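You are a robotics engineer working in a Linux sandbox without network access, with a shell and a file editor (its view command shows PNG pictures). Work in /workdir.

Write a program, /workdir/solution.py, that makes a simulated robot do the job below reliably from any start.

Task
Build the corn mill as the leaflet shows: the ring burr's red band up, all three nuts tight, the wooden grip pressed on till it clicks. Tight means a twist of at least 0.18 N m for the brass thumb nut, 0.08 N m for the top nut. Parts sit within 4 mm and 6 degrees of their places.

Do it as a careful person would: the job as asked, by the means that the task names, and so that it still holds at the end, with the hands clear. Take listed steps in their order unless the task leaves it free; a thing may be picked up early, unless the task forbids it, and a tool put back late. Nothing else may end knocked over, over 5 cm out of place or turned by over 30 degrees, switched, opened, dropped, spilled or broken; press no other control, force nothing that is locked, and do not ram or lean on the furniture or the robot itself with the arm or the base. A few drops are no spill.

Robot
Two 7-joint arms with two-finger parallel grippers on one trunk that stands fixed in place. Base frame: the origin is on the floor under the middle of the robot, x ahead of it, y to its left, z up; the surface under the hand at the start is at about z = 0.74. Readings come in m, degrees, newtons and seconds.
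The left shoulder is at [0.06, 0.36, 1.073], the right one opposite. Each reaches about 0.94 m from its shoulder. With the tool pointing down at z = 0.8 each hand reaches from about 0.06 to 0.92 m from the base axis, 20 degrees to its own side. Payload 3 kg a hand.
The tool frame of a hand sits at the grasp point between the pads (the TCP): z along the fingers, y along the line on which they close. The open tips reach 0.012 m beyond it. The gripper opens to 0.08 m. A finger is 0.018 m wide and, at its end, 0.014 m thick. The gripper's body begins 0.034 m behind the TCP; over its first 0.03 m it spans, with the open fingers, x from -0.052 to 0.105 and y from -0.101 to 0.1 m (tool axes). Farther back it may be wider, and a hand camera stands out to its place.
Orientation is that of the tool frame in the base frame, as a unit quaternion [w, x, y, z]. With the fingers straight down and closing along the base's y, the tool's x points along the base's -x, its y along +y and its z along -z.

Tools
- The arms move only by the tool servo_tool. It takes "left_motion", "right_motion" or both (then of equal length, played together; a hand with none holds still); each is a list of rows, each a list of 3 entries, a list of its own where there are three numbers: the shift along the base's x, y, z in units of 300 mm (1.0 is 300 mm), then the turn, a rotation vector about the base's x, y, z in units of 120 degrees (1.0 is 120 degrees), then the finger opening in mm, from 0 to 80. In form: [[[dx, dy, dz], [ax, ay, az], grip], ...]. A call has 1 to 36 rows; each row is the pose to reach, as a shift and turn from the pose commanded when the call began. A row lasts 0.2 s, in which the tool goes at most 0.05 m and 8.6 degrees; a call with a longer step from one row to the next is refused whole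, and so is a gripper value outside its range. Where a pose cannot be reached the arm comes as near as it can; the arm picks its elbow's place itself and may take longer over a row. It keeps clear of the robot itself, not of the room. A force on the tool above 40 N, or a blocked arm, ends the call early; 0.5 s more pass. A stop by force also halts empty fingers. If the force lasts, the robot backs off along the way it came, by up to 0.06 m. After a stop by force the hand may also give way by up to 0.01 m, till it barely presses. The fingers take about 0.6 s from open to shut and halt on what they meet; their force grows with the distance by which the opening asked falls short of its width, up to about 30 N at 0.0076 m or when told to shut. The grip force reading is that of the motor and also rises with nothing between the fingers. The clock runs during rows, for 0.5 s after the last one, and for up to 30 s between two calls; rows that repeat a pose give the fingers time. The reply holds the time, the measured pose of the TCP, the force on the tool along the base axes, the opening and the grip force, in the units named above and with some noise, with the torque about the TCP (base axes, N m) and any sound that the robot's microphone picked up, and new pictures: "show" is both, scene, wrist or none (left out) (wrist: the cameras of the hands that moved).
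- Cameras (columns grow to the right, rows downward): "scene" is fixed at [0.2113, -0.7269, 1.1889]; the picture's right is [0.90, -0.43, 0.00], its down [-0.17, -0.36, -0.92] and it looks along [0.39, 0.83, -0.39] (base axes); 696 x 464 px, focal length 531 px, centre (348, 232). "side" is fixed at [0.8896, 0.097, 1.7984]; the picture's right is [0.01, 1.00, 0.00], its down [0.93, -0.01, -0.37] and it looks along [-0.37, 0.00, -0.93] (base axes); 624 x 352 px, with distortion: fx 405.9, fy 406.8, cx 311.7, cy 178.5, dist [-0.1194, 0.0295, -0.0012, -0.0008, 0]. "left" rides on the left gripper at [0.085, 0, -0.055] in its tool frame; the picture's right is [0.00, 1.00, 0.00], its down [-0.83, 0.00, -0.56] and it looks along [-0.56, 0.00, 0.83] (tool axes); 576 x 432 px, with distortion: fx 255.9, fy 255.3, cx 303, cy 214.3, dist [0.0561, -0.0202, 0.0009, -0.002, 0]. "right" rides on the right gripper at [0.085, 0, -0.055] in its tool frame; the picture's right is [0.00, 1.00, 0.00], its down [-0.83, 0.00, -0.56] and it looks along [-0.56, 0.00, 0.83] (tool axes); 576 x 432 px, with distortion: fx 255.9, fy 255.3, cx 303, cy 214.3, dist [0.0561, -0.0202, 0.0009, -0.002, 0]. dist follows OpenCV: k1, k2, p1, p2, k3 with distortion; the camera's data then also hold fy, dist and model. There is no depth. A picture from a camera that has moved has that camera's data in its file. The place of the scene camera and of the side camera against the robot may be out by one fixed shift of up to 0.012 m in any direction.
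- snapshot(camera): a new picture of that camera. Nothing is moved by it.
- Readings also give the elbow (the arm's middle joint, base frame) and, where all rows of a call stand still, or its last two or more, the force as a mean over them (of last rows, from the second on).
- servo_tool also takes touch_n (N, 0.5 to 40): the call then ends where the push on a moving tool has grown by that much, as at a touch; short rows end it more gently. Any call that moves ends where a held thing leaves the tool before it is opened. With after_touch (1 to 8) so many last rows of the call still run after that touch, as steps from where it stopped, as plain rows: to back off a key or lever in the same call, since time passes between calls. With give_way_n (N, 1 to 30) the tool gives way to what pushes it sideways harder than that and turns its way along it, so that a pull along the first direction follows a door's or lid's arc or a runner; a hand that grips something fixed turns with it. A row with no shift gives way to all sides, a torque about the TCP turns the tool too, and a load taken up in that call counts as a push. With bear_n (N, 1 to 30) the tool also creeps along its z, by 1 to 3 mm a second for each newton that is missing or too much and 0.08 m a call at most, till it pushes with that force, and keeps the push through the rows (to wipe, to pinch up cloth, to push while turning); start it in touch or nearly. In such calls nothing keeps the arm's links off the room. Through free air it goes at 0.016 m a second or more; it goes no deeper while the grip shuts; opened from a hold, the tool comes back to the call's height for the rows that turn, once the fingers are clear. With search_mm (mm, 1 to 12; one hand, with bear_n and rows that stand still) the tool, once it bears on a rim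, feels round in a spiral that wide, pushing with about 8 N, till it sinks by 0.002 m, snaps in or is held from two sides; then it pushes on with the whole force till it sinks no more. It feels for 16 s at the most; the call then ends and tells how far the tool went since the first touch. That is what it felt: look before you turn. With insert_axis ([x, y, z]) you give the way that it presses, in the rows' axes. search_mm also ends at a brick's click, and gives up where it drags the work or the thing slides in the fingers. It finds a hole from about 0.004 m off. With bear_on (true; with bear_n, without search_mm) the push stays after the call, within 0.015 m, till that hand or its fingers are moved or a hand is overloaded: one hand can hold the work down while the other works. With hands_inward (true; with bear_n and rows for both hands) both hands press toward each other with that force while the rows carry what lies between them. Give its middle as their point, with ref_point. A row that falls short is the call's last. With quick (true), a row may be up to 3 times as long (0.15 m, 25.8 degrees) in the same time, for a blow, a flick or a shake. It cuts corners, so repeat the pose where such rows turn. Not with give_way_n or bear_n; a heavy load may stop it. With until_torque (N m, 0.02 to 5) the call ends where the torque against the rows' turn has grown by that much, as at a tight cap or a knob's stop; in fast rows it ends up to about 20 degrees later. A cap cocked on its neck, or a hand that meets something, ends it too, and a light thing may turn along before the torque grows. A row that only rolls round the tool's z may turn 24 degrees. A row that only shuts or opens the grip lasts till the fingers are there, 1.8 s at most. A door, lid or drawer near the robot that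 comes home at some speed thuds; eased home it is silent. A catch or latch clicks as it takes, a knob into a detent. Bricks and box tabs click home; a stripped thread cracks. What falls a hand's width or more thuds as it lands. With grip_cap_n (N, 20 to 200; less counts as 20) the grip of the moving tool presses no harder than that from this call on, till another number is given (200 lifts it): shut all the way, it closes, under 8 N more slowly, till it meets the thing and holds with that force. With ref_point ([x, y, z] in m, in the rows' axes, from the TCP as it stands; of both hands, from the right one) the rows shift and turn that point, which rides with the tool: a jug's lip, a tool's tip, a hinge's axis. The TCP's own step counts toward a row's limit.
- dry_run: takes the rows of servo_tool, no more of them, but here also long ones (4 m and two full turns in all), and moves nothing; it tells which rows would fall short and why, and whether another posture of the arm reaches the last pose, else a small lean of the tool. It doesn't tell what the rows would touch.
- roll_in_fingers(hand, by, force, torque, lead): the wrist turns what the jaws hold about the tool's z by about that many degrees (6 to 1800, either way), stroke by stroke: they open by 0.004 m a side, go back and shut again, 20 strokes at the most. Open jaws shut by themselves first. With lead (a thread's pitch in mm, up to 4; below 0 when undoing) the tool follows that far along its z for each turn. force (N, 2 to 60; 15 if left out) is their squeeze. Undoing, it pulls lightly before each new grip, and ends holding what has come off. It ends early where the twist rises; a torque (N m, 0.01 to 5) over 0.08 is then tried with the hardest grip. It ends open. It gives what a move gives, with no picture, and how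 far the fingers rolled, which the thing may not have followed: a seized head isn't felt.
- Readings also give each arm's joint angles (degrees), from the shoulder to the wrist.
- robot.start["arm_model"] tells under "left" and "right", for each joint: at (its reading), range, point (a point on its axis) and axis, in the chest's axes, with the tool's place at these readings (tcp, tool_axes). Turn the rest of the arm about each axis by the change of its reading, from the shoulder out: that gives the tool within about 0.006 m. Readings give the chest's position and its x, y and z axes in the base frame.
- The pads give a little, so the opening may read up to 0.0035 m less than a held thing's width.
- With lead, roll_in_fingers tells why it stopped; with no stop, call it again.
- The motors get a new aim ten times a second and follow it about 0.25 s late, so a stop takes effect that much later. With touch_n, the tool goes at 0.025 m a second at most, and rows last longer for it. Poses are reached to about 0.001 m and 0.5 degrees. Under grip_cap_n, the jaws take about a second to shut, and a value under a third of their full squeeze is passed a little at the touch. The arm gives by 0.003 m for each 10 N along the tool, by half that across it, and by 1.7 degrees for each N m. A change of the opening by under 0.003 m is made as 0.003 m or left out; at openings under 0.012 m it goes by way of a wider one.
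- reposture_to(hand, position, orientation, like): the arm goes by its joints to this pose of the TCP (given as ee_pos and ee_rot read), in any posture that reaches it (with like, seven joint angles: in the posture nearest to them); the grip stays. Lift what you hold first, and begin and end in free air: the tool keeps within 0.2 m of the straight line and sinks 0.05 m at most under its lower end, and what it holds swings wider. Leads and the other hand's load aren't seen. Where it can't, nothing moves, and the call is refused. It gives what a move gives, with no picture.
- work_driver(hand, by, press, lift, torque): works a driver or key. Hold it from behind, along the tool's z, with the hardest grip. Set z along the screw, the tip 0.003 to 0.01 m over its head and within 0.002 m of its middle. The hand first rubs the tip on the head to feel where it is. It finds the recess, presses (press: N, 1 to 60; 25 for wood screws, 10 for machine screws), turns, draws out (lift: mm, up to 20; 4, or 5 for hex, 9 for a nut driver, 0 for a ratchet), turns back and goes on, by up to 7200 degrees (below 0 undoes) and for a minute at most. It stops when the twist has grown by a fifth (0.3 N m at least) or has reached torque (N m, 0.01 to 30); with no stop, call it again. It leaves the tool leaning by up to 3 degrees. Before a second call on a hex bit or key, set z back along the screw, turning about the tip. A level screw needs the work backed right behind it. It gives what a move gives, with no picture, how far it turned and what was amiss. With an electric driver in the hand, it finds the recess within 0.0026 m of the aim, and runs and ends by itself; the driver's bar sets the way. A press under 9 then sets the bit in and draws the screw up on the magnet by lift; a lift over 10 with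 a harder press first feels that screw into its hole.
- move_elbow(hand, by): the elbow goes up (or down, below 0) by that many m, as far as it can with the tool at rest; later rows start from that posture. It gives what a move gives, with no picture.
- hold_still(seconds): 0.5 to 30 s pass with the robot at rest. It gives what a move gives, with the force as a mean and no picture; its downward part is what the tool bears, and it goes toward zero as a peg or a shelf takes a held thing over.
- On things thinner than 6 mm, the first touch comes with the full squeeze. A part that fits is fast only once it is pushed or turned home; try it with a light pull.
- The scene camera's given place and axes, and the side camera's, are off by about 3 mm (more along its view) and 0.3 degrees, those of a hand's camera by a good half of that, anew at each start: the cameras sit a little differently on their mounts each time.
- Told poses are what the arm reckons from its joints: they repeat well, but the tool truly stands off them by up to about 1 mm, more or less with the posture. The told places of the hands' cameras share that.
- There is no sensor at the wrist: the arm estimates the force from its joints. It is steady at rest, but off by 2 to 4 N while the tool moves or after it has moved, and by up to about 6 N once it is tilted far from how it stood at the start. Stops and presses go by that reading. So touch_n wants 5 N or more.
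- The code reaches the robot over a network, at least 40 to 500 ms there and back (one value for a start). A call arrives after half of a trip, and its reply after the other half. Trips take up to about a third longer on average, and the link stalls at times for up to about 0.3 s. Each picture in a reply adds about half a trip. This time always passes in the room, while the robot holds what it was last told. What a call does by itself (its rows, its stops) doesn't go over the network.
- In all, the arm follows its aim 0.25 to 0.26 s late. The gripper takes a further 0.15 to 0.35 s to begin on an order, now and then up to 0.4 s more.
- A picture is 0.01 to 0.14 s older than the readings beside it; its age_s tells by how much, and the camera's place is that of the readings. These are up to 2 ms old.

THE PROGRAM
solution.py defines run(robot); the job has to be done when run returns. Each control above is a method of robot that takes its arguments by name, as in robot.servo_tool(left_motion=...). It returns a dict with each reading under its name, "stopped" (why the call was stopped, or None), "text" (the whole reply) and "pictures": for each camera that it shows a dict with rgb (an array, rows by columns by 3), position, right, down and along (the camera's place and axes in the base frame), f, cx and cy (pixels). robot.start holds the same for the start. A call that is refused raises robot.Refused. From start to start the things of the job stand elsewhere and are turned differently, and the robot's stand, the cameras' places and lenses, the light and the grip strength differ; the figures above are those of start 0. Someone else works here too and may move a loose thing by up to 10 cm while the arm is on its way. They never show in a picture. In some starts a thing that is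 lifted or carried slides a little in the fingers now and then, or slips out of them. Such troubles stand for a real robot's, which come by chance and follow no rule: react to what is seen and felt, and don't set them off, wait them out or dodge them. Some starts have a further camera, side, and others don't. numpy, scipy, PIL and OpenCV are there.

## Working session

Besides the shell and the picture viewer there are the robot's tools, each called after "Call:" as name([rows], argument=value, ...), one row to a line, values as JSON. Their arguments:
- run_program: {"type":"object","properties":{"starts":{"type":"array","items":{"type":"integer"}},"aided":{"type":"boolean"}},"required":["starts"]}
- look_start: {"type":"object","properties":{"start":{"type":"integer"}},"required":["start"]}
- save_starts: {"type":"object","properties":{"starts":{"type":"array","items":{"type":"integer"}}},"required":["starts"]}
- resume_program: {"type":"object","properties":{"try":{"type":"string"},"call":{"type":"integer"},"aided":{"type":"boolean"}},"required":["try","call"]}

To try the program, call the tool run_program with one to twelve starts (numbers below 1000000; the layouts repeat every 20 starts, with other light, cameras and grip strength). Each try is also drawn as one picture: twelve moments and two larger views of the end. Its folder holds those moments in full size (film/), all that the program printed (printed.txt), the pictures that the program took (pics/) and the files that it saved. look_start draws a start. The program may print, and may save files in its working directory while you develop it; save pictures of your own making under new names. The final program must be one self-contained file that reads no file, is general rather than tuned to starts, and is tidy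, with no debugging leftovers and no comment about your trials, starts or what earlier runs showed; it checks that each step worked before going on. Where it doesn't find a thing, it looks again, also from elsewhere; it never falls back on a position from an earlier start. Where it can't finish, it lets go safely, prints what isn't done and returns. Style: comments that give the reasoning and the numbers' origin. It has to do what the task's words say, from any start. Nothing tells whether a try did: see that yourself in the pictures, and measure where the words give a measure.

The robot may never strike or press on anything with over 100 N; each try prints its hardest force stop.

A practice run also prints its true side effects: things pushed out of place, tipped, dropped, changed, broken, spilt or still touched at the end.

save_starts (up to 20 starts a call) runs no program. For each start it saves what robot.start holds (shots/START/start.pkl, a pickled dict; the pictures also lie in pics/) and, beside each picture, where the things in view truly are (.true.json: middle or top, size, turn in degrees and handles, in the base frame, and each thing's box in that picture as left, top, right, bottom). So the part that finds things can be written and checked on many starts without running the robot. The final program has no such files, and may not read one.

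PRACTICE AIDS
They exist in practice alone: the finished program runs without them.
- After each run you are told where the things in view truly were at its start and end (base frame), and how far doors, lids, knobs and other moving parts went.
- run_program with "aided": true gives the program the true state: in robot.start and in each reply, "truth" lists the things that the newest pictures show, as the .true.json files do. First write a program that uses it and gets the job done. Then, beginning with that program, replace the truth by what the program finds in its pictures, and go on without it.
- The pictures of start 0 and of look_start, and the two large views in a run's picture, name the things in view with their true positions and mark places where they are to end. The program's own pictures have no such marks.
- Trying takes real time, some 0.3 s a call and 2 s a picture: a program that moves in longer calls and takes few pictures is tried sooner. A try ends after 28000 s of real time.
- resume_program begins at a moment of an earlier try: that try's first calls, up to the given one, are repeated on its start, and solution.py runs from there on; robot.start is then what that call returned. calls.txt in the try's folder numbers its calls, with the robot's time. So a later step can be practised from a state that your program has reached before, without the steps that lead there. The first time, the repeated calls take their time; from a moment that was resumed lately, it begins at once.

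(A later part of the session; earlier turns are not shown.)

```bash
cd /workdir; cat src/e_fit.py
```

```text
# ---------------------------------------------------------------- pictures, and shapes fitted to their edges

class Picture:
    """A camera's picture. `covers` lists (shape, pose) of what may stand between the camera and a thing."""

    def __init__(self, shot, pose, covers=()):
        self.rgb = shot["rgb"].astype(np.float32)
        self.pose, self.eye, self.covers = pose, pose[:3, 3], list(covers)
        # The told centre counts from the frame's corner, the arrays from the middle of the first pixel.
        self.lens = np.array([[shot["f"], 0, shot["cx"] - 0.5], [0, shot.get("fy", shot["f"]), shot["cy"] - 0.5],
                              [0, 0, 1]])
        self.distortion = np.array(shot.get("dist", np.zeros(5)), float)
        self.size = np.array(self.rgb.shape[1::-1])
        self.spread = {}

    def project(self, points):
        local = (points - self.eye) @ self.pose[:3, :3]
        depth = np.maximum(local[..., 2], 1e-3)
        x, y = local[..., 0] / depth, local[..., 1] / depth
        k1, k2, p1, p2, k3 = self.distortion
        r2 = np.minimum(x * x + y * y, 3)  # far outside the picture the lens model would fold back
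        scale = 1 + r2 * (k1 + r2 * (k2 + r2 * k3))
        bent = np.stack([x * scale + 2 * p1 * x * y + p2 * (r2 + 2 * x * x),
                         y * scale + 2 * p2 * x * y + p1 * (r2 + 2 * y * y)], -1)
        return bent * np.diag(self.lens)[:2] + self.lens[:2, 2]

    def on_plane(self, pixels, height):
        """Where the pixels' rays meet a level plane."""
        flat = cv2.undistortPoints(np.array(pixels, float).reshape(-1, 1, 2), self.lens, self.distortion)[:, 0]
        rays = np.c_[flat, np.ones(len(flat))] @ self.pose[:3, :3].T
        return self.eye + rays * (height - self.eye[2]) / np.minimum(rays[:, 2:], -1e-3)

    def pixel_size(self, point):
        return np.linalg.norm(point - self.eye) / self.lens[0, 0]

    def shows(self, points, covers=()):
        """Which points lie in the frame with nothing in front of them."""
        pixels = self.project(points)
        seen = ((pixels > 4) & (pixels < self.size - 5)).all(1) & ((points - self.eye) @ self.pose[:3, 2] > 0.02)
        for shape, pose in [*self.covers, *covers]:
            back = inverse(pose)
            seen[seen] = ~shape.hides(apply(back, points[seen]), apply(back, self.eye), 1 * MM)
        return seen

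    @staticmethod
    def sample(image, pixels):
        flat = pixels.reshape(-1, pixels.shape[-2], 2).astype(np.float32)
        found = cv2.remap(image, flat, None, cv2.INTER_LINEAR, borderMode=cv2.BORDER_REPLICATE)
        return found.reshape(pixels.shape[:-1] + image.shape[2:])

    def painted(self, placed):
        """The pixels that some (shape, pose) cover, each of their solids taken as convex."""
        mask = np.zeros(self.rgb.shape[:2], np.uint8)
        for shape, pose in placed:
            for points in shape.hulls:
                points = apply(pose, points)
                points = points[(points - self.eye) @ self.pose[:3, 2] > 0.01]
                if len(points):
                    cv2.fillConvexPoly(mask, cv2.convexHull(np.rint(self.project(points)).astype(np.int32)), 1)
        return cv2.dilate(mask, np.ones((5, 5), np.uint8)) > 0

    @cached_property
    def ground(self):
        """For each pixel the point of the table's plane behind it."""
        pixels = np.indices(self.size).T
        return self.on_plane(pixels, TABLE).reshape(self.rgb.shape)

    @cached_property
    def tints(self):
        """log(red / green) and log(blue / green) of each pixel: its colour without its brightness."""
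        logs = np.log(cv2.GaussianBlur(self.rgb, (0, 0), 1) + 8)
        return logs[..., ::2] - logs[..., 1:2]

    @cached_property
    def slopes(self):
        """The change of colour per pixel, to the right and downward, as a share of the brightness thereabouts."""
        smooth = cv2.GaussianBlur(self.rgb, (0, 0), 0.6)
        level = cv2.GaussianBlur(self.rgb.mean(2), (0, 0), 5)[..., None] + 40
        return [cv2.Scharr(smooth, -1, *way, scale=1 / 32) / level for way in ((1, 0), (0, 1))]

    def contrast(self, pixels, normals):
        """How strongly an edge with that normal shows at the pixels; an edge that runs otherwise counts for nothing."""
        right, down = (self.sample(slope, pixels) for slope in self.slopes)
        across = np.linalg.norm(right * normals[..., :1] + down * normals[..., 1:], axis=-1)
        along = np.linalg.norm(right * normals[..., 1:] - down * normals[..., :1], axis=-1)
        return across, across > 2 * along

    @cached_property
    def ridges(self):
        """The sharp edges, thinned to lines, with strengths up to 255, sorted into eight maps by their direction."""
        right, down = self.slopes
        angle = 0.5 * np.arctan2(2 * (right * down).sum(2), (right * right - down * down).sum(2))
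        size = np.sqrt((right * right + down * down).sum(2))
        grid, normal = np.indices(size.shape)[::-1].transpose(1, 2, 0), np.stack([np.cos(angle), np.sin(angle)], -1)
        crest = size >= np.maximum(self.sample(size, grid + normal), self.sample(size, grid - normal))
        strength = np.where(crest, clarity(size), 0)
        off = np.abs(wrap(np.degrees(angle) - 22.5 * np.arange(8)[:, None, None], 180))
        return (255 * strength * np.clip((33 - off) / 15, 0, 1)).astype(np.uint8)

    def nearness(self, radius):
        """`ridges`, spread so that an edge still counts half at `radius` pixels from it."""
        if radius not in self.spread:
            kernel = cv2.getStructuringElement(cv2.MORPH_ELLIPSE, (2 * radius + 1,) * 2)
            maps = [cv2.GaussianBlur(cv2.dilate(ridge, kernel), (0, 0), 0.6 * radius) for ridge in self.ridges]
            self.spread[radius] = np.array(maps)
        return self.spread[radius]


def clarity(contrast):
    """0 for the slopes of grain and soft shadows, toward 1 for the edges of things."""
    return contrast ** 2 / (contrast ** 2 + 0.04 ** 2)


class Outline:
    """The edges of a shape that a picture should show while the shape is near the given pose."""

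    def __init__(self, picture, shape, pose, covers=(), spacing=3.0):
        self.picture = picture
        step = 0.7 * spacing * picture.pixel_size(apply(pose, shape.middle))
        eye = apply(inverse(pose), picture.eye)
        edges = shape.edges(eye, step)
        # Edges that point away from the camera are thinned out, so that each pixel of an edge counts alike.
        ends = picture.project(apply(pose, np.stack([edges[:, :3], edges[:, :3] + step * edges[:, 3:]])))
        lengths = np.minimum(np.linalg.norm(ends[1] - ends[0], axis=1) / spacing, 1)
        edges = edges[np.diff(np.floor(np.cumsum(lengths)), prepend=0) > 0]
        edges = edges[picture.shows(apply(pose, edges[:, :3]), covers)]
        self.edges = edges[~shape.hides(edges[:, :3], eye, -0.1 * MM)]

    def __len__(self):
        return len(self.edges)

    def draw(self, pose):
        """The edges' pixels and normals in the picture."""
        pixels = self.picture.project(apply(pose, self.edges[:, :3]))
        ahead = self.picture.project(apply(pose, self.edges[:, :3] + 0.1 * MM * self.edges[:, 3:]))
        return pixels, unit(ahead - pixels)[:, ::-1] * [1, -1]

    def find(self, pose, reach):
        """For each point the offset (pixels) along its normal to the likeliest edge, and how clear that edge is."""
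        pixels, normals = self.draw(pose)
        steps = np.arange(-reach - 0.5, reach + 0.6, 0.5)
        across, straight = self.picture.contrast(pixels[:, None] + steps[:, None] * normals[:, None], normals[:, None])
        before, here, after = across[:, :-2], across[:, 1:-1], across[:, 2:]
        clear = clarity(here) * ((here >= before) & (here > after) & straight[:, 1:-1])
        best = np.arange(len(pixels)), (clear * np.exp(-(steps[1:-1] / reach) ** 2)).argmax(1)
        bend = np.minimum(before[best] - 2 * here[best] + after[best], -1e-9)
        return steps[1:-1][best[1]] + np.clip(0.25 * (before[best] - after[best]) / bend, -0.25, 0.25), clear[best]


def nudged(pose, change, frame):
    """The pose, shifted (mm) and turned (degrees) by six numbers along and about the axes of a frame."""
    step = shift(*change[:3])
    step[:3, :3] = Rotation.from_rotvec(change[3:], degrees=True).as_matrix()
    return frame @ step @ inverse(frame) @ pose


@dataclass
class Fit:
    pose: np.ndarray
    support: float  # the share of the expected edges that the pictures do show
    points: int  # how many edge points were expected


def support_of(found):
    return found.support


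def fit(shape, pose, pictures, spread, covers=(), frame=None, prior=None, reaches=(4, 3, 2, 1.5, 1.5)):
    """Moves a shape till its edges lie on those in the pictures.

    `spread` tells how far (mm, degrees) it may well be from `prior` along and about each axis of `frame`, 0 for not
    at all. Both are the first pose unless they are given.
    """
    prior = pose if prior is None else prior
    frame = prior if frame is None else frame
    spread = np.array(spread, float)
    free = np.flatnonzero(spread)
    offset = inverse(frame) @ pose @ inverse(prior) @ frame
    change = np.r_[offset[:3, 3] / MM, Rotation.from_matrix(offset[:3, :3]).as_rotvec(degrees=True)]
    for count, reach in enumerate(reaches):
        if count % 3 == 0:
            outlines = [o for o in (Outline(picture, shape, pose, covers) for picture in pictures) if len(o)]
            if not outlines:
                return Fit(pose, 0.0, 0)
        slopes = []
        for outline in outlines:
            pixels, normals = outline.draw(pose)
            tried = [outline.draw(nudged(prior, change + 0.05 * np.eye(6)[axis], frame))[0] for axis in free]
            slopes.append((((np.array(tried) - pixels) / 0.05) * normals).sum(2).T)
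        slopes = np.vstack(slopes)
        offsets, clear = np.hstack([outline.find(pose, reach) for outline in outlines])
        step = np.zeros(len(free))
        for width in (reach, reach / 2, reach / 3):
            # Neighbouring points err alike, so each weighs as if it were good to 2 pixels only.
            weights = clear / (1 + ((offsets - slopes @ step) / width) ** 2) ** 2 / 2 ** 2
            step = np.linalg.solve((slopes.T * weights) @ slopes + np.diag(spread[free] ** -2),
                                   (slopes.T * weights) @ offsets - change[free] / spread[free] ** 2)
        change[free] += step
        pose = nudged(prior, change, frame)
    return Fit(pose, float(np.mean(clear * np.exp(-((offsets - slopes @ step) / 1.2) ** 2))), len(clear))


def scan(shape, pose, pictures, reach, step, yaws=(0,), covers=(), axes=np.eye(3)[:2], pivot=None):
    """Tries a shape all over a grid (mm, along two axes) and at several yaws. Gives the pose that meets most edges."""
    pivot = apply(pose, shape.middle) if pivot is None else pivot
    steps = np.arange(-round(reach / step), round(reach / step) + 1) * step * MM
    offsets = np.stack(np.meshgrid(steps, steps), -1).reshape(-1, 2) @ axes
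    offsets = offsets[np.linalg.norm(offsets, axis=1) < (reach + step / 2) * MM]
    scores, drawn_at = [], None
    for yaw in yaws:
        turned = spun(pose, yaw, pivot)
        if drawn_at is None or abs(yaw - drawn_at) > 20:
            outlines = [o for o in (Outline(picture, shape, turned, covers, 5) for picture in pictures) if len(o)]
            drawn_at = yaw
        total = np.zeros(len(offsets))
        for outline in outlines:
            picture, middle = outline.picture, apply(turned, shape.middle)
            maps = picture.nearness(max(1, round(0.6 * step * MM / picture.pixel_size(middle))))
            pixels, normals = outline.draw(turned)
            way = np.rint(np.arctan2(normals[:, 1], normals[:, 0]) / (np.pi / 8)).astype(int) % 8
            points = apply(turned, outline.edges[:, :3])
            slopes = np.stack([picture.project(points + MM * axis) - pixels for axis in np.eye(3)]) / MM
            places = pixels + (offsets @ slopes.reshape(3, -1)).reshape(len(offsets), -1, 2)
            places = np.clip(places + 0.5, 0, picture.size - 1).astype(int)
            total += maps[way, places[..., 1], places[..., 0]].sum(1)
        scores.append(total / (10 + sum(map(len, outlines))))
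    yaw, offset = np.unravel_index(np.argmax(scores), np.shape(scores))
    return moved(spun(pose, yaws[yaw], pivot), offsets[offset])
```

```bash
cd /workdir; cat src/f_eyes.py
```

```text
# ---------------------------------------------------------------- finding things

CELL = 5 * MM  # the maps of the table are made of such cells
CELLS = np.stack(np.meshgrid(np.arange(0, 1.3, CELL), np.arange(-1, 1, CELL), TABLE, indexing="ij"), -1)[:, :, 0]
FOUND = 0.3  # the support from which a fit counts; right fits get 0.45 to 0.85
SURE = 0.55  # no wrong fit gets this much


def map_table(pictures):
    """Two maps: where some picture shows the commonest colour before the robot, and where any looks at all."""
    bare, viewed = np.zeros((2, *CELLS.shape[:2]), bool)
    for picture in pictures:
        pixels = picture.project(CELLS)
        seen = ((pixels > 0) & (pixels < picture.size - 1)).all(2)
        seen &= picture.sample(np.float32(picture.painted(picture.covers)), pixels) == 0
        tints = picture.sample(picture.tints, pixels)
        usual = np.median(tints[seen & (np.abs(CELLS[..., :2] - [0.55, 0]) < [0.2, 0.5]).all(2)], 0)
        bare |= seen & (np.linalg.norm(tints - usual, axis=2) < 0.11)
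        viewed |= seen
    return bare, viewed


def find_table(bare, viewed):
    """The low and high corner of the work top, which stands square to the robot: the best run of bare strips."""
    corners = np.array([[0.4, -0.45], [0.7, 0.45]])
    for axis in (1, 0):
        band = (CELLS[..., 1 - axis] > corners[0, 1 - axis]) & (CELLS[..., 1 - axis] < corners[1, 1 - axis])
        share = (bare & band).sum(1 - axis) / np.maximum((viewed & band).sum(1 - axis), 1)
        balance = np.r_[0, np.cumsum(share - 0.3)]
        end = np.argmax(balance - np.minimum.accumulate(balance))
        corners[:, axis] = CELLS[0, 0, axis] + CELL * np.array([np.argmin(balance[:end]), end - 1])
    return corners


def find_leaflet(bare, table):
    """Roughly where the leaflet stands: a patch of its size that is never seen bare, with bare table before it."""
    around = np.stack(np.meshgrid(*[np.arange(-60, 61) * CELL] * 2, 0, indexing="ij"), -1)[:, :, 0]
    allowed = (CELLS[..., 0] < table[1, 0] - 0.12) & ((CELLS[..., :2] > table[0]) & (CELLS[..., :2] < table[1])).all(2)
    matches = []
    for yaw in range(-135, -44, 3):  # it faces the robot, to be read
        x, y, _ = np.moveaxis(apply(turn("z", -yaw), around) / MM, -1, 0)
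        under, near = (abs(x) < 210) & (y > 0) & (y < 120), (abs(x) < 250) & (y > -40) & (y < 80)
        score = cv2.filter2D(np.float32(bare), -1, np.float32(np.where(under, -1, near))) * allowed
        matches.append((score.max(), yaw, tuple(CELLS.reshape(-1, 3)[score.argmax(), :2])))
    _, yaw, place = max(matches)
    return on_table(*place, yaw)


def likeness(tints, tint):
    """How like a tint others are, from 0 to 1. Glare and shade change a colour's depth far more than its hue."""
    depth = math.hypot(*tint)
    deeper, aside = np.moveaxis((tints - tint) @ np.array([[tint[0], -tint[1]], [tint[1], tint[0]]]) / depth, -1, 0)
    return np.exp(-0.5 * ((deeper / (0.13 + 0.3 * depth)) ** 2 + (aside / (0.1 + 0.08 * depth)) ** 2))


class Eyes:
    """The hands' cameras, and the places of the things as they show them."""

    def __init__(self, robot, arms, things):
        self.things = things
        self.table = None  # the low and high corner of the work top
        self.mounts = {}  # each camera's pose in its tool's axes
        for arm in arms:
            shot = robot.start["pictures"][arm.side]
            told = moved(np.eye(4), shot["position"])
            told[:3, :3] = Rotation.from_matrix(np.array([shot["right"], shot["down"], shot["along"]]).T).as_matrix()
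            self.mounts[arm] = inverse(arm.pose) @ told

    def calibrate(self, arm, shots):
        """A camera sits some mm off its told place. Its pictures of its own finger tips tell by how much."""
        pictures, pads = [Picture(shot, self.mounts[arm]) for shot in shots], pad_edges(arm.opening)
        sight = unit(pads.middle - pictures[0].eye)
        starts = [scan(pads, moved(np.eye(4), depth * MM * sight), pictures, 6, 0.5, axes=across(sight))
                  for depth in np.arange(-6, 6.1, 1.5)]
        found = max((fit(pads, start, pictures, (4, 4, 4, 0, 0, 0), prior=np.eye(4), reaches=(2, 1.5, 1.5))
                     for start in starts), key=support_of)
        self.mounts[arm] = inverse(found.pose) @ self.mounts[arm]

    @staticmethod
    def shoot(arm):
        """A picture is up to 0.14 s older than its readings, so the arm first has to be at rest."""
        arm.call("hold_still", seconds=0.5)
        return arm.call("snapshot", camera=arm.side)["pictures"][arm.side]

    def develop(self, arm, shot, pose):
        return Picture(shot, pose @ self.mounts[arm], [(finger_shape(round(arm.opening)), pose)])

    def look(self, arm):
        shot = self.shoot(arm)
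        return self.develop(arm, shot, arm.pose)

    def known(self, but=None):
        """(shape, pose) of the things whose places are known."""
        return [(t.shape, t.pose) for t in self.things if t is not but and not t.root.lost]

    def covers(self, thing, pose):
        """The other things that are near enough to hide a part of this one."""
        return [(shape, at) for shape, at in self.known(thing)
                if gap(at, pose) < shape.radius + thing.shape.radius + 0.15]

    @staticmethod
    def colour_match(thing, pose, pictures, covers):
        """How well the best third of a thing has its colour; glare may wash out the rest."""
        inside = apply(pose, thing.shape.inside)
        seen = [(picture, inside[picture.shows(inside, covers)]) for picture in pictures]
        tints = [picture.sample(picture.tints, picture.project(points)) for picture, points in seen if len(points)]
        return np.percentile(likeness(np.vstack(tints), thing.tint), 70) if tints else 0.0

    def measure(self, thing, pose, pictures, reach, yaws=(0,)):
        """Fits a thing that stands on the table within `reach` mm of a pose."""
        shape, covers = thing.shape, self.covers(thing, pose)
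        probes = apply(pose, shape.inside[::1 + len(shape.inside) // 30])
        views = [picture.shows(probes, covers).mean() / picture.pixel_size(probes.mean(0)) for picture in pictures]
        pictures = [pictures[index] for index in np.argsort(views)[::-1][:3] if views[index] > 0.3 * max(views)]
        ends = (0, 180) if np.ptp(yaws) > 180 else (0,)  # the crank's two ends look much alike from afar
        while pictures:
            pose = scan(shape, pose, pictures[:2], reach, reach / 6, yaws, covers)
            if reach / 6 * MM < 2 * pictures[0].pixel_size(probes.mean(0)):  # from 2 pixels off, the fit takes over
                break
            reach, yaws = reach / 3, np.linspace(-1, 1, 5) * np.ptp(yaws) / len(yaws) if len(yaws) > 1 else (0,)
        middle = apply(pose, shape.middle)
        fits = [fit(shape, spun(pose, yaw, middle), pictures, (5, 5, 0, 0, 0, 5 if thing.symmetry else 0), covers,
                    frame=moved(np.eye(4), middle)) for yaw in ends]
        found = max(fits, key=support_of)
        found.support *= math.sqrt(0.1 + 0.9 * self.colour_match(thing, found.pose, pictures, covers))
        return found

    def spots(self, thing, pictures):
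        """Where the pictures show the thing's colour together with sharp edges, the likeliest places first."""
        found = []
        for picture in pictures:
            on_top = ((picture.ground[..., :2] > self.table[0]) & (picture.ground[..., :2] < self.table[1])).all(2)
            mask = cv2.erode(np.uint8(on_top), np.ones((7, 7))) * ~picture.painted(self.known() + picture.covers)
            size = thing.shape.radius / (picture.eye[2] - TABLE) * picture.lens[0, 0]
            colour, edges = (cv2.GaussianBlur(cv2.resize(image * mask, None, fx=0.25, fy=0.25,
                                                         interpolation=cv2.INTER_AREA), (0, 0), 0.4 * size / 4)
                             for image in (likeness(picture.tints, thing.tint), picture.ridges.max(0) / 255))
            weight = (colour + 0.1) * np.sqrt(edges * size)
            peaks = np.argwhere((weight == ndimage.maximum_filter(weight, size / 4 + 2)) & (weight > 0.15))
            if len(peaks):
                places = picture.on_plane(peaks[:, ::-1] * 4 + 1.5, TABLE + thing.shape.middle[2])
                found += zip(weight[tuple(peaks.T)], places)
        kept = []
        for _, place in sorted(found, key=lambda spot: -spot[0]):
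            if all(np.linalg.norm(place - other) > 0.4 * thing.shape.radius + 5 * MM for other in kept):
                kept.append(place)
        return kept

    def settle(self, thing, pose):
        """Takes a pose for a lost thing's, unless another thing stands there."""
        if all(apart(thing.shape, pose, shape, at) > -1 * MM and gap(pose, at) > 12 * MM for shape, at in self.known()):
            thing.pose, thing.lost = pose, False

    def search(self, wanted, pictures):
        """Seeks lost things on the table. A sure match is taken at once; doubtful ones compete at the end."""
        matches = []
        for thing in wanted:
            shape = thing.shape
            yaws = np.arange(0, thing.symmetry, 7.5) if thing.symmetry else (0,)
            for place in self.spots(thing, pictures)[:6]:
                pose = moved(np.eye(4), place - shape.middle)
                found = self.measure(thing, pose, pictures, 0.4 * shape.radius / MM + 6, yaws)
                if found.support > FOUND and found.points > 12:
                    matches.append((found, thing))
                    if found.support > SURE:
                        self.settle(thing, found.pose)
                if not thing.lost:
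                    break
        for found, thing in sorted(matches, key=lambda match: -match[0].support):
            if thing.lost:
                self.settle(thing, found.pose)

    def confirm(self, thing, picture):
        """Measures a thing on the table anew. If it isn't where it was, the rest of the picture is searched."""
        yaws = np.degrees(np.linspace(-4, 4, 5) * MM / thing.shape.radius) if thing.symmetry else (0,)
        found = self.measure(thing, thing.pose, [picture], 9, yaws)
        if found.support < SURE:  # a long thing that was shifted along its length still half fits its old place
            found = max(found, self.measure(thing, thing.pose, [picture], 36, 3 * np.array(yaws)), key=support_of)
        thing.lost = found.support < FOUND
        if thing.lost:
            self.search([thing], [picture])
        else:
            thing.pose = found.pose

    def review(self, picture, but):
        """Confirms the other things that stand on the table near the camera and in plain view."""
        for thing in self.things:
            if thing is not but and thing.tint and thing.base is None and not thing.lost:
                points, covers = apply(thing.pose, thing.shape.inside), self.covers(thing, thing.pose)
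                if gap(thing.pose, picture.pose) < 0.3 and picture.shows(points, covers).mean() > 0.8:
                    self.confirm(thing, picture)

    def refit(self, thing, picture, spread, start=None, **options):
        """Fits a thing near its pose (see `fit`)."""
        pose = thing.pose
        return fit(thing.shape, pose if start is None else start, [picture], spread, self.covers(thing, pose),
                   **{"prior": pose, **options})

    def measure_mill(self, body, picture):
        """The body's height is left a little free, to take up what the arm's own reckoning is out by."""
        self.confirm(body, picture)
        if body.lost:
            raise Trouble("the mill isn't where it was")
        level = on_table(*body.pose[:2, 3], yaw_of(body.pose))
        body.pose = self.refit(body, picture, (3, 3, 0.7, 0, 0, 2), body.pose, prior=level, reaches=(2, 1.5)).pose

    def measure_pin(self, pin, picture):
        """Leans the spindle or a post about its foot, till its top is where the picture shows it, if it does.

        The spindle does lean, by up to 3 mm. And what is measured right beside the fingers is hardly put out by the
        camera's errors.
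        """
        pose = pin.pose
        shifted = scan(pin.shape, pose, [picture], 3.5, 0.7, covers=self.covers(pin, pose))
        x, y, _ = np.degrees((inverse(pose) @ shifted)[:3, 3] / (0.85 * pin.shape.high[2]))
        found = self.refit(pin, picture, (0.3, 0.3, 0, 1, 1, 0), pose @ turn("x", -y) @ turn("y", x),
                           reaches=(2, 1.5, 1.5))
        shows = found.support > FOUND and found.points > 12
        if shows:
            pin.pose = found.pose
        return shows

    def measure_load(self, part, picture):
        """How the held part sits in the fingers. It can slide along the pads and swing about the line between them."""
        pose, tool = part.pose, part.base.pose
        middle = apply(pose, part.shape.middle)
        start = scan(part.shape, pose, [picture], 6, 0.75, axes=across(unit(middle - picture.eye)))
        found = self.refit(part, picture, (3, 0.7, 3, 1, 3, 1 if part.symmetry else 0), start, frame=tool)
        if np.linalg.norm(apply(found.pose, part.shape.middle) - middle) < 2 * MM:
            # It hasn't slid. Then its depth is known better from where it stood than from its size in the picture.
            found = self.refit(part, picture, (0.5, 0.5, 0.5, 0.5, 2, 0.5 if part.symmetry else 0), found.pose,
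                               frame=tool, reaches=(2, 1.5))
        if found.support < FOUND:
            raise Trouble(f"the {part.name} doesn't show in the fingers as it should")
        part.pose = found.pose

    def measure_rise(self, part, picture, way):
        """Fits a part at each 4 mm of the way (a vector) that it may be short of its seat, and gives the best fit."""
        shares = np.linspace(0, 1, 2 + int(np.linalg.norm(way) / (4 * MM)))
        spread = (1, 1, 2, 1.5, 1.5, 1 if part.symmetry else 0) if way[2] > np.hypot(*way[:2]) else (1, 2, 1, 1, 1, 1)
        fits = [self.refit(part, picture, spread, start, prior=start, reaches=(3, 2, 1.5))
                for start in (moved(part.pose, share * way) for share in shares)]
        return max(fits, key=lambda found: found.support * min(found.points, 25))

    def measure_crank(self, crank, picture):
        """The crank may point any way about the spindle, and droops by some degrees."""
        pose = crank.pose
        start = scan(crank.shape, pose, [picture], 1.5, 1.5, np.arange(-180, 180, 2), self.covers(crank, pose),
                     pivot=pose[:3, 3])
        found = self.refit(crank, picture, (0.7, 0.7, 0.5, 1, 2, 3), start, prior=start)
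        if found.support < FOUND:
            raise Trouble("the crank doesn't show on the spindle")
        crank.pose = found.pose
```

```bash
cd /workdir; cat src/g_porter.py
```

```text
# ---------------------------------------------------------------- finding, taking and putting down loose parts

@dataclass(eq=False)
class Hold:
    """A way to take a part."""
    width: float  # what the opening then reads, mm
    tool: np.ndarray  # the tool's pose in the part's axes
    cost: float = 0.0


@dataclass
class Plan:
    cost: float
    hold: Hold
    pick: Option
    place: Option


HOVER, NEAR = 60, 28  # mm over the hold: from where the hand looks at a part before it takes it
TOUCH = 6  # N; the force reading is off by up to 4 N while the arm moves


class Porter:
    def __init__(self, robot, things, mill):
        readings = dict(robot.start)
        self.robot, self.things, self.mill = robot, things, mill
        self.arms = [Arm(robot, side, readings) for side in ("left", "right")]
        self.eyes = Eyes(robot, self.arms, things)
        self.planner = Planner(self.arms, things, mill)
        self.tries = Counter()  # (arm, hold): how often that was begun and came to nothing

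    def survey(self, leaflet, wall):
        """Each hand looks at its half of the table twice, from well above the leaflet's top (0.27 m)."""
        views = {arm: [] for arm in self.arms}
        for x, y, z, tilt in ((0.45, 0.28, 1.18, 40), (0.56, 0.22, 1.20, 15)):  # the camera's place
            for arm, sign in zip(self.arms, (1, -1)):
                arm.set_grip(80)
                tool = moved(hand_down(0, tilt), [x, y * sign, z]) @ shift(*-self.eyes.mounts[arm][:3, 3] / MM)
                self.planner.hop(arm, arm.kinematics.postures([tool])[0][0])
            for arm in self.arms:
                views[arm].append((self.eyes.shoot(arm), arm.pose))
        for arm in self.arms:
            self.eyes.calibrate(arm, [self.robot.start["pictures"][arm.side]] + [shot for shot, _ in views[arm]])
        pictures = [self.eyes.develop(arm, *view) for arm in self.arms for view in views[arm]]
        bare, viewed = map_table(pictures)
        self.eyes.table = find_table(bare, viewed)
        wall.pose = on_table(self.eyes.table[1, 0], 0)
        leaflet.pose = self.eyes.measure(leaflet, find_leaflet(bare, self.eyes.table), pictures, 9, (-1.5, 0, 1.5)).pose
        wall.lost = leaflet.lost = False
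        self.eyes.search(self.missing(), pictures)

    def missing(self):
        return [thing for thing in self.things if thing.lost and thing.base is None]

    def view(self, point, distance):
        """A picture of a point from above, with whichever hand gets there best; None if none does."""
        ahead = apply(self.eyes.mounts[self.arms[0]], np.array([0, 0, distance]))
        hands = [hand_down(yaw, tilt) for yaw in range(0, 360, 45) for tilt in (30, 10)]
        options = self.planner.options(self.arms, [[moved(hand, point - apply(hand, ahead))] for hand in hands], 80)
        if not options:
            return None
        self.planner.start(options[0])
        options[0].arm.set_grip(80)
        return self.eyes.look(options[0].arm)

    def find(self, thing):
        """Looks for a lost thing where it was last, and then all over the table."""
        low, high = self.eyes.table
        places = [np.array([x, y, TABLE]) for x in (low[0] + 0.18, high[0] - 0.25)
                  for y in np.linspace(low[1] + 0.15, high[1] - 0.15, 4)]
        if thing.pose is not None:
            last = np.r_[thing.pose[:2, 3], TABLE]
            places = [last] + sorted(places, key=lambda place: np.linalg.norm(place - last))
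        for place in places:
            picture = self.view(place, 0.36) if thing.lost else None
            if picture:
                self.eyes.search(self.missing(), [picture])
        if thing.lost:
            raise Trouble(f"the {thing.name} is nowhere to be seen")

    def movable(self, but):
        return [t for t in self.things if t is not but and t.holds and t.base is None and not t.lost]

    def picks(self, part, hold, arms, sweep=0):
        """The ways down to a part. With a sweep, the hand must then be able to roll clockwise by so many degrees."""
        holds = [part.pose @ twist @ hold.tool for twist in part.turns]
        ways = [[raised(tool, HOVER), raised(tool, NEAR)] + [tool @ turn("z", roll) for roll in range(0, sweep + 1, 30)]
                for tool in holds]
        return self.planner.options(arms, ways, hold.width + 14, ignore=[part], movable=self.movable(part))

    def plan(self, part, way, twists):
        """The best arm and hold to pick a part up and to take it along a way, twisted about its axis as suits."""
        plans = []
        for hold in sorted(part.holds, key=lambda hold: hold.cost):
            if plans and min(plan.cost for plan in plans) < hold.cost + 1.5:
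                break
            ways = [[pose @ twist @ hold.tool for pose in way] for twist in twists]
            places = self.planner.options(self.arms, ways, hold.width + 8, (part.shape, inverse(hold.tool)), [part],
                                          self.movable(part))
            picks = self.picks(part, hold, [arm for arm in self.arms if any(o.arm is arm for o in places)])
            for arm in self.arms:
                pick, place = (next((o for o in options if o.arm is arm), None) for options in (picks, places))
                if pick and place:
                    cost = pick.cost + place.cost + hold.cost + 2 * self.tries[arm, hold]
                    plans.append(Plan(cost, hold, pick, place))
        return min(plans, key=lambda plan: plan.cost, default=None)

    def best_pick(self, part, sweep=0):
        """The best hold and way to a part, whatever comes after."""
        picks = [(option.cost + hold.cost + 2 * self.tries[option.arm, hold], hold, option)
                 for hold in part.holds for option in self.picks(part, hold, self.arms, sweep)]
        if not picks:
            raise Trouble(f"no hand gets at the {part.name}")
        return min(picks, key=lambda pick: pick[0])[1:]

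    def locate(self, part, picture):
        """Measures a part and what it stands on."""
        if part.root is self.mill:
            self.eyes.measure_mill(self.mill, picture)
        else:
            self.eyes.confirm(part.root, picture)
        if part.base and part.shape is SPINDLE and not part.root.lost:
            self.eyes.measure_pin(part, picture)

    def surround(self, part, hold, option):
        """Takes the open fingers down to a part, and looks twice on the way: someone may have moved things."""
        arm = option.arm
        self.tries[arm, hold] += 1
        part.pose = part.pose @ part.turns[option.number]
        planned = part.pose
        arm.set_grip(hold.width + 14)
        self.planner.start(option)
        for height in (NEAR, 0):
            picture = self.eyes.look(arm)
            self.locate(part, picture)
            self.eyes.review(picture, part.root)
            if part.root.lost or gap(part.pose, planned) > 10 * MM:
                self.tries[arm, hold] -= 1
                raise Trouble(f"the {part.name} isn't where it was")
            tool = part.pose @ hold.tool
            if self.planner.rate([arm.pose, tool], hold.width + 13, ignore=[part])[0] == np.inf:
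                raise Trouble(f"there is no room beside the {part.name}")
            if arm.move(raised(tool, height), 5, touch_n=TOUCH + 2) and gap(arm.pose, raised(tool, height)) > 3 * MM:
                raise Trouble(f"the hand met something on its way to the {part.name}")
        arm.move(tool)

    def take(self, part, hold, option):
        """Shuts the fingers on a part and sees how it sits in them, while it still stands at a known height."""
        arm = option.arm
        self.surround(part, hold, option)
        arm.set_grip(0)
        if abs(arm.opening - hold.width) > 3.5:
            arm.set_grip(hold.width + 14)
            part.root.lost = part.root is not self.mill
            raise Trouble(f"the fingers didn't get the {part.name}")
        if part.base is None:
            found = self.eyes.measure(part, part.pose, [self.eyes.look(arm)], 4)
            part.pose = found.pose if found.support > FOUND else part.pose
        part.ride_on(arm)
        arm.held = part

    def free_spots(self, part, keep_clear):
        """Places on the table for a part, the best first: roomy, near, and well within both arms' reach."""
        low, high = self.eyes.table
        points = CELLS[::6, ::6].reshape(-1, 3) + UP * 20 * MM
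        placed = [(thing.shape, thing.pose) for thing in self.planner.standing([part])] + keep_clear
        room = np.min([shape.distance(apply(inverse(pose), points)) for shape, pose in placed]
                      + [*(points[:, :2] - low).T, *(high - points[:, :2]).T], 0) - part.shape.radius
        cost = (0.15 * np.linalg.norm(points - part.pose[:3, 3], axis=1) - np.minimum(room, 0.09)
                + 0.3 * np.maximum(0, np.linalg.norm((points[:, :2] - [0.55, 0]) * [2, 1], axis=1) - 0.3))
        return [points[index, :2] for index in np.argsort(cost) if room[index] > 25 * MM]

    def put_down(self, arm, keep_clear=()):
        """Sets the held part down on a free spot."""
        part, opening = arm.held, arm.opening + 8
        centred = shift(*-part.shape.middle[:2] / MM)
        for spot in self.free_spots(part, list(keep_clear))[:24:3]:
            poses = [on_table(*spot, yaw) @ centred for yaw in range(0, 360, 30)]
            ways = [[raised(pose, height) @ inverse(part.offset) for height in (HOVER, 0)] for pose in poses]
            options = self.planner.options([arm], ways, opening, (part.shape, part.offset))
            if options:
                self.planner.start(options[0])
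                arm.put(raised(poses[options[0].number], -2), 4, touch_n=TOUCH)
                arm.let_go(opening)
                part.pose = poses[options[0].number]
                arm.move(raised(arm.pose, HOVER))
                self.eyes.confirm(part, self.eyes.look(arm))
                return
        raise Trouble(f"there is no place to put the {part.name} down")

    def set_aside(self, part, keep_clear=()):
        hold, option = self.best_pick(part)
        for blocker in option.blockers:
            self.set_aside(blocker, [*keep_clear, *option.sweep])
        self.take(part, hold, option)
        option.arm.move(raised(option.arm.pose, HOVER), 15)
        self.put_down(option.arm, keep_clear)

    def fetch(self, part, way, twists):
        """Brings a part to the start of a way, after clearing that. Gives the arm and the part's twist on the way."""
        for _ in range(5):
            self.find(part.root)
            plan = self.plan(part, way, twists)
            if plan is None and part.base:
                break
            if plan is None:  # it can't be held as needed where it stands
                self.set_aside(part)
            elif blockers := plan.pick.blockers + plan.place.blockers:
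                self.set_aside(blockers[0], plan.pick.sweep + plan.place.sweep)
            else:
                arm, on_mill = plan.pick.arm, part.root is self.mill
                self.take(part, plan.hold, plan.pick)
                arm.move(raised(arm.pose, max(HOVER, on_mill * (way[0] - part.pose)[2, 3] / MM)), 15)
                self.planner.travel(arm, plan.place.joints)
                return arm, twists[plan.place.number]
        raise Trouble(f"no hand can fit the {part.name}")

    def recover(self):
        """After trouble: what is held goes back on the table, and the hands rise clear."""
        for arm in self.arms:
            if not arm.held and arm.grip == 0:
                arm.set_grip(arm.opening + 14)
            low = (TABLE + 0.22 - (arm.held or arm).pose[2, 3]) / MM
            if low > 0:
                arm.move(raised(arm.pose, low), touch_n=15)
            if arm.held:
                self.put_down(arm)
```

```bash
cd /workdir; cat src/h_job.py
```

```text
# ---------------------------------------------------------------- the job

def hold(width, z, x=0, y=0, yaw=0, tilt=0, cost=0.0):
    return Hold(width, shift(x, y, z) @ hand_down(yaw, tilt), cost)


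@dataclass
class Seat:
    """Where a part goes: down along the axis of a pin. Heights are in mm, in the pin's axes."""
    pin: Thing
    entry: float  # where the part first meets the pin
    height: float  # where it comes to rest
    short: float = 0  # the hand would hit the mill on the last mm, so the part is let go this much higher
    slack: float = 3  # how far off its seat it may seem


class Job(Porter):
    """The steps of the leaflet."""

    def __init__(self, robot):
        self.leaflet, self.wall = Thing("leaflet", LEAFLET, symmetry=360), Thing("wall", WALL)
        body = Thing("mill body", BODY, (0.34, -0.28), 360)
        self.posts = [Thing("post", POST, base=body, offset=shift(x, 0, 85)) for x in (-POST_X, POST_X)]
        # The drawer is held near its front, with the palm leaning away from the body.
        self.drawer = Thing("drawer", DRAWER, (0.27, -0.42), 360, [
            hold(55.4, 22, y=y, yaw=yaw, tilt=tilt, cost=(y - 25 + abs(abs(tilt) - 15)) / 20)
            for y in (25, 40) for yaw, tilt in ((90, -15), (-90, 15), (-90, 25), (90, -10))])
        self.block = Thing("peg block", PEG_BLOCK, (0.24, -0.35), 90)
        # The spindle's hexagon stands square to its block, so its turn is known but for 30 degrees.
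        self.spindle = Thing("spindle", SPINDLE, None, 30, [hold(7.8, 115)], self.block, shift(z=6))
        # Burrs and hopper go far down the spindle. With the hand tilted, that passes between the palm and the camera.
        self.cone = Thing("cone burr", CONE, (0.01, -0.02), 0, [hold(22.1, 30, tilt=t) for t in (48, 45, 42, 0)])
        self.ring = Thing("ring burr", RING, (0.03, -0.04), 0, [hold(53.5, 28, tilt=t) for t in (45, 42, 0)])
        self.hopper = Thing("hopper", HOPPER, (0.52, -0.45), 0,
                            [hold(3.6, 54, y=y, tilt=tilt) for y in (47.2, -47.2) for tilt in (40, 0)])
        self.bridge = Thing("bridge", BRIDGE, (-0.22, -0.21), 180, [hold(21.8, 14)])
        self.thumb_nuts = [Thing("thumb nut", THUMB_NUT, (0.28, -0.97), 0, [hold(24.7, 17)]) for _ in self.posts]
        self.spacer = Thing("spacer", SPACER, (0.04, -0.09), 0, [hold(18.2, 17)])
        self.crank = Thing("crank", CRANK, (0.86, -0.13), 360, [hold(15.3, 13.5, x=32, yaw=yaw) for yaw in (0, 180)])
        self.peg = Thing("crank's peg", PEG, base=self.crank, offset=shift(CRANK_ARM))
        self.top_nut = Thing("top nut", TOP_NUT, (0.04, -0.05), 0, [hold(25, 19)])
        self.grip = Thing("grip", GRIP, (0.26, -0.39), 0, [hold(26.8, 30)])
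        # The large and striking things are sought first.
        super().__init__(robot, [self.leaflet, self.wall, body, *self.posts, self.drawer, self.block, self.spindle,
                                 self.hopper, self.bridge, self.crank, *self.thumb_nuts, self.grip, self.ring,
                                 self.cone, self.spacer, self.top_nut], body)

    def steps(self):
        body, spindle, stack = self.mill, self.spindle, self.stack
        yield "find the parts", self.find_all
        yield "put the drawer in", self.insert_drawer
        yield "push the drawer home", self.push_drawer
        yield "fit the spindle", partial(stack, spindle, Seat(body, 65, 50, slack=5))
        # Seen from straight above, the small cone's height shows only roughly.
        yield "fit the cone burr", partial(stack, self.cone, Seat(spindle, 143, 18, short=12, slack=12))
        yield "fit the ring burr", partial(stack, self.ring, Seat(body, 193, 67, short=9))
        yield "fit the hopper", partial(stack, self.hopper, Seat(body, 193, 87))
        yield "fit the bridge", partial(stack, self.bridge, Seat(body, 161, 138, short=11), Seat(spindle, 143, 122))
        for nut, post in zip(self.thumb_nuts, self.posts):
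            yield "put a thumb nut on", partial(stack, nut, Seat(post, 76, 71, slack=4))
            yield "tighten that thumb nut", partial(self.tighten_thumb_nut, nut)
        yield "fit the spacer", partial(stack, self.spacer, Seat(spindle, 143, 100))
        yield "fit the crank", partial(stack, self.crank, Seat(spindle, 143, 120))
        yield "put the top nut on", partial(stack, self.top_nut, Seat(spindle, 143, 136.5, slack=4))
        yield "tighten the top nut", self.tighten_top_nut
        yield "put the grip on", partial(stack, self.grip, Seat(self.peg, 21.3, 13, slack=4))
        yield "press the grip home", self.press_grip

    def find_all(self):
        if self.wall.lost:
            self.survey(self.leaflet, self.wall)
        for thing in self.missing():
            self.find(thing)

    # -------- the drawer

    def drawer_at(self, y, z=14.0):
        """A pose of the drawer before or in the body. Home is at y = -58; its runners are at z = 14."""
        return self.mill.pose @ shift(0, y, z)

    def check_drawer(self, picture, y):
        """Measures the drawer, which should be in as far as y. Tells by how many mm it isn't."""
        self.eyes.measure_mill(self.mill, picture)
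        self.drawer.pose = self.drawer_at(y + 4)
        found = self.eyes.measure_rise(self.drawer, picture, self.mill.pose[:3, 1] * (-140 - y) * MM)
        if found.support < FOUND:
            raise Trouble("the drawer doesn't show in its opening")
        self.drawer.pose = found.pose
        return y - self.drawer.offset[1, 3] / MM

    def insert_drawer(self):
        """Held by its sides, the drawer goes in by 40 mm before the palm nears the body; there it lies safely."""
        drawer = self.drawer
        arm, _ = self.fetch(drawer, [self.drawer_at(-172, 70), self.drawer_at(-172), self.drawer_at(-108)], [np.eye(4)])
        picture = self.eyes.look(arm)
        self.eyes.measure_mill(self.mill, picture)
        self.eyes.review(picture, self.mill)
        for z in (15.3, 14, 16.5):  # the opening is 2.7 mm higher than the drawer
            arm.put(self.drawer_at(-164, 24), 5, touch_n=TOUCH)
            self.aim(arm, self.mill)
            self.lower(arm, self.drawer_at(-164, z), search=False)
            self.advance(arm, self.drawer_at(-115, z) @ inverse(drawer.offset))
            if gap(drawer.pose, self.drawer_at(-115, z)) < 8 * MM:
                break
            arm.put(self.drawer_at(-164, z), 5)
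        else:
            raise Trouble("the drawer doesn't go into its opening")
        arm.let_go(arm.opening + 10, self.mill)
        self.tries.clear()
        drawer.pose = self.drawer_at(-115)
        arm.move(raised(arm.pose, 45), 15)
        self.check_drawer(self.eyes.look(arm), -115)

    def push_drawer(self):
        """The fingers push the front on both sides of the knob; they touch it with the tool 24 mm before the drawer."""
        start = self.drawer.offset[1, 3] / MM - 40
        stations = [(start, 90), (start, 38), (-80, 38)]
        hands = [hand_down(yaw, tilt) for yaw, tilt in ((90, -15), (-90, 15), (-90, 25), (90, -10))]
        options = self.planner.options(self.arms, [[self.drawer_at(*at) @ hand for at in stations] for hand in hands],
                                       30, ignore=[self.drawer])
        if not options:
            raise Trouble("no hand gets at the drawer's front")
        arm, hand = options[0].arm, hands[options[0].number]
        self.planner.start(options[0])
        arm.set_grip(30)
        self.eyes.measure_mill(self.mill, self.eyes.look(arm))
        if self.advance(arm, self.drawer_at(start, 38) @ hand) > 3:
            raise Trouble("the hand met something before the drawer")
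        free = self.advance(arm, self.drawer_at(-88, 38) @ hand)
        if free < 3:
            arm.move(self.drawer_at(-79, 38) @ hand, 1.5, touch_n=TOUCH)
        arm.move(moved(arm.pose, -15 * MM * self.mill.pose[:3, 1]))
        arm.move(self.drawer_at(-110, 90) @ hand)
        self.drawer.pose = self.drawer_at(-58)
        if self.check_drawer(self.eyes.look(arm), -58) > 2.5:
            raise Trouble("the drawer isn't home")

    # -------- parts that go onto a pin

    def advance(self, arm, tool, step=4):
        """Moves till it meets something, and tells the mm that are left. A first stop may be the reading's drift."""
        for _ in range(2):
            if not arm.move(tool, step, touch_n=TOUCH) or gap(arm.pose, tool) < 3 * MM:
                break
            arm.move(moved(arm.pose, 1.5 * MM * unit(arm.pose[:3, 3] - tool[:3, 3])))
        return gap(arm.pose, tool) / MM

    def lower(self, arm, goal, search=True, slack=3.5):
        """Lowers the held part to a pose. Where it lands on a rim, the hand feels round for the hole."""
        part, free = arm.held, arm.push
        for _ in range(1 + 2 * search):
            self.advance(arm, goal @ inverse(part.offset), 3)
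            if part.pose[2, 3] - goal[2, 3] < slack * MM:
                return True
            if search:
                arm.stay(3, bear_n=9, search_mm=4, insert_axis=[0, 0, -1])
                arm.unload(free)
                goal = moved(part.pose, UP * min(0, goal[2, 3] - part.pose[2, 3]))
        return False

    def aim(self, arm, pin):
        """Measures the mill, the held part and the pin in one picture, so that the camera's errors cancel."""
        picture = self.eyes.look(arm)
        self.eyes.measure_mill(self.mill, picture)
        self.eyes.measure_load(arm.held, picture)
        if pin is self.peg:
            self.eyes.measure_crank(self.crank, picture)
        elif pin is not self.mill and not self.eyes.measure_pin(pin, picture):
            # The part hides the pin's top, so the hand steps aside for a look.
            hand = hand_shape(round(arm.opening))
            aside = max((arm.pose @ shift(y=y) for y in (25, -25)), key=lambda tool: self.planner.room(hand, tool))
            arm.move(aside, touch_n=TOUCH)
            self.eyes.measure_pin(pin, self.eyes.look(arm))

    def turn_in_crank(self, arm, seat):
        """The crank's hexagon has some 15 degrees of play each way, so few tries meet the spindle's."""
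        for yaw in (0, 30, 15, -15):
            axis = moved(seat.pin.pose, np.r_[(self.crank.pose - seat.pin.pose @ shift(z=131))[:2, 3], 0])
            arm.put(axis @ shift(z=132) @ turn("z", yaw), 5)
            if self.lower(arm, axis @ shift(z=seat.height - 1) @ turn("z", yaw), search=False):
                arm.put(spun(self.crank.pose, -yaw, self.crank.pose[:3, 3]), 5)
                return True
            arm.move(raised(arm.pose, 2))
        return False

    def thread(self, arm, seats, twist):
        """Takes the held part from above a pin down to its seat."""
        part = arm.held
        self.aim(arm, seats[0].pin)
        for seat in seats:
            def at(height, seat=seat):
                return seat.pin.pose @ shift(z=height) @ twist

            # The second move takes out what the first one fell short by.
            if any(arm.put(at(seat.entry + 4), 5, touch_n=TOUCH + 2) for _ in range(2)):
                raise Trouble(f"the {part.name} met something over the mill")
            if part is self.crank:
                done = self.lower(arm, at(132)) and self.turn_in_crank(arm, seat)
            else:
                done = self.lower(arm, at(seat.height + (seat.short or -1)))
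            if not done:
                raise Trouble(f"the {part.name} doesn't go down")

    def check_seat(self, part, seat, picture):
        """Sees that a part sits where it should."""
        self.eyes.measure_mill(self.mill, picture)
        if self.spindle.root is self.mill:
            self.eyes.measure_pin(self.spindle, picture)
        found = self.eyes.measure_rise(part, picture, UP * (seat.entry - seat.height) * MM)
        if found.support < FOUND:
            raise Trouble(f"the {part.name} doesn't show on the mill")
        off = (found.pose[2, 3] - part.pose[2, 3]) / MM
        if off > seat.slack:
            part.pose = found.pose
            raise Trouble(f"the {part.name} hangs {off:.0f} mm over its seat")

    def retreat(self, arm):
        """Up, till the finger tips are over the spindle's top (193 mm)."""
        arm.move(raised(arm.pose, max(45, 215 - (arm.pose[2, 3] - TABLE) / MM)), 15)

    def stack(self, part, seat, *before):
        """Fits a part onto a pin; `before` is another pin that it has to pass first."""
        seats = [*before, seat]
        way = [each.pin.pose @ shift(z=z) for each in seats for z in (each.entry + 4, each.height + each.short)]
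        arm, twist = self.fetch(part, [raised(way[0], 21), *way], part.turns)
        self.thread(arm, seats, twist)
        arm.let_go(arm.opening + 8, seat.pin)
        part.offset = shift(z=seat.height) @ (twist if part is self.bridge else np.eye(4))
        if part is self.crank:
            part.offset = part.offset @ turn("y", 4)  # it droops till its end lies on the thumb nut
        self.retreat(arm)
        self.check_seat(part, seat, self.eyes.look(arm))
        self.tries.clear()

    # -------- nuts and grip

    def centre_on(self, arm, nut, hold):
        """Sees how far down a nut is, and centres the open fingers on it. Gives its height on its pin in mm."""
        picture = self.eyes.look(arm)
        self.eyes.measure_mill(self.mill, picture)
        nut.pose = raised(nut.pose, -4)
        found = self.eyes.measure_rise(nut, picture, UP * 6 * MM)
        if found.support < FOUND:
            nut.pose = raised(nut.pose, 4)
            raise Trouble(f"the {nut.name} doesn't show between the fingers")
        nut.pose = found.pose
        height = nut.offset[2, 3] / MM
        nut.offset = shift(z=height)
        arm.move(moved(hand_down(yaw_of(arm.pose) + 180), found.pose[:3, 3] + UP * hold.tool[2, 3]))
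        return height, picture

    def tighten_thumb_nut(self, nut):
        """Six turns of 1 mm take it down to the bridge. The wrist's twist is a rough reading, hence 0.25 N m."""
        hold, option = self.best_pick(nut, sweep=150)
        arm = option.arm
        self.surround(nut, hold, option)
        for _ in range(7):
            text = arm.call("roll_in_fingers", hand=arm.side, by=720, lead=1.0, torque=0.25)["text"]
            arm.set_grip(hold.width + 14)
            height, _ = self.centre_on(arm, nut, hold)
            if "rose to the torque" in text and height < 66.5:
                nut.offset = shift(z=65)
                self.retreat(arm)
                return
        raise Trouble("the thumb nut doesn't get tight")

    def stroke(self, arm, degrees, press=0.0):
        """Shuts, turns the top nut clockwise and opens again, pressing it down by so many mm of the arm's give."""
        arm.set_grip(0)
        arm.servo([(-UP * press * MM * share, np.zeros(3)) for share in (0.5, 1)])
        arm.roll(degrees, sink=bool(press) * degrees / 360)
        arm.servo([(UP * press * MM * share, np.zeros(3)) for share in (0.5, 1)])
        arm.set_grip(36)
        arm.roll(-degrees)

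    def hard_stroke(self, arm, degrees):
        """A stroke with 25 N down and some 8 N sideways: the spindle then takes over 0.1 N m before it turns along."""
        free, side = arm.push, -4.5 * MM * self.mill.pose[:3, 1]
        arm.set_grip(0)
        arm.servo([(side * share, np.zeros(3)) for share in (0.5, 1)])
        arm.stay(10, bear_n=25)
        arm.roll(degrees, 8, bear_n=25)
        arm.unload(free)
        arm.servo([(-side * share, np.zeros(3)) for share in (0.5, 1)])
        arm.set_grip(36)
        arm.roll(-degrees)

    def crank_bearing(self):
        return yaw_of(inverse(self.mill.pose) @ self.crank.pose)

    def tighten_top_nut(self):
        """The spindle turns freely, and the crank's hexagon slips under 0.08 N m; but pressed down, the spindle is
        braked on its foot. The nut is as tight as that brake is strong once it takes the crank along."""
        nut = self.top_nut
        hold, option = self.best_pick(nut, sweep=240)
        arm = option.arm
        self.surround(nut, hold, option)

        def crank_follows():
            before = self.crank_bearing()
            height, picture = self.centre_on(arm, nut, hold)
            self.eyes.measure_crank(self.crank, picture)
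            return abs(wrap(self.crank_bearing() - before)) > 30 and height < 131.5

        for _ in range(14):  # six turns take it down to the crank
            self.stroke(arm, 240, 3.5)
            if crank_follows():
                break
        followed = 0
        for _ in range(5):
            self.hard_stroke(arm, 90)
            followed += crank_follows()
            if followed == 2:
                break
        else:
            raise Trouble("the top nut doesn't get tight")
        # The crank goes back over the thumb nut, as in the leaflet: that bears it when the grip is pressed on.
        for _ in range(6):
            if abs(self.crank_bearing()) < 4:
                nut.offset = shift(z=130)
                self.retreat(arm)
                return
            left = self.crank_bearing() % 360
            self.stroke(arm, min(240, left - 15 if left > 40 else left))
            crank_follows()
        raise Trouble("the crank doesn't stop over the thumb nut")

    def press_grip(self):
        """It snaps on at 15 to 18 N; at 30 N the fingers would slide on it."""
        hold, option = self.best_pick(self.grip)
        arm = option.arm
        self.surround(self.grip, hold, option)
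        free = arm.push
        arm.set_grip(0)
        for force in (22, 28):
            arm.stay(15, bear_n=force)
            if clicked := re.search("heard.*(snap|click)", arm.readings["text"]):
                break
        arm.unload(free)
        arm.set_grip(hold.width + 8)
        self.retreat(arm)
        if not clicked:
            raise Trouble("the grip didn't click")
        self.grip.offset = shift(z=10)
        self.check_seat(self.grip, Seat(self.peg, 21.3, 10), self.eyes.look(arm))

    # -------- the whole

    def attempt(self, step):
        """Does a step, and after trouble tries it again. Gives the last trouble if it stays undone."""
        trouble = None
        for _ in range(8):
            try:
                if trouble:
                    self.recover()
                step()
                return None
            except Trouble as newest:
                trouble = newest
                print(f"Trouble: {trouble}.")
        return trouble

    def clear_hands(self):
        self.recover()
        for arm in self.arms:
            self.planner.park(arm)


def run(robot):
    job = Job(robot)
    steps = list(job.steps())
    for number, (name, step) in enumerate(steps):
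        if trouble := job.attempt(step):
            print(f"Stopped, as {trouble}. Not done: {', '.join(name for name, _ in steps[number:])}.")
            break
    else:
        print("The mill is built.")
    job.attempt(job.clear_hands)
```

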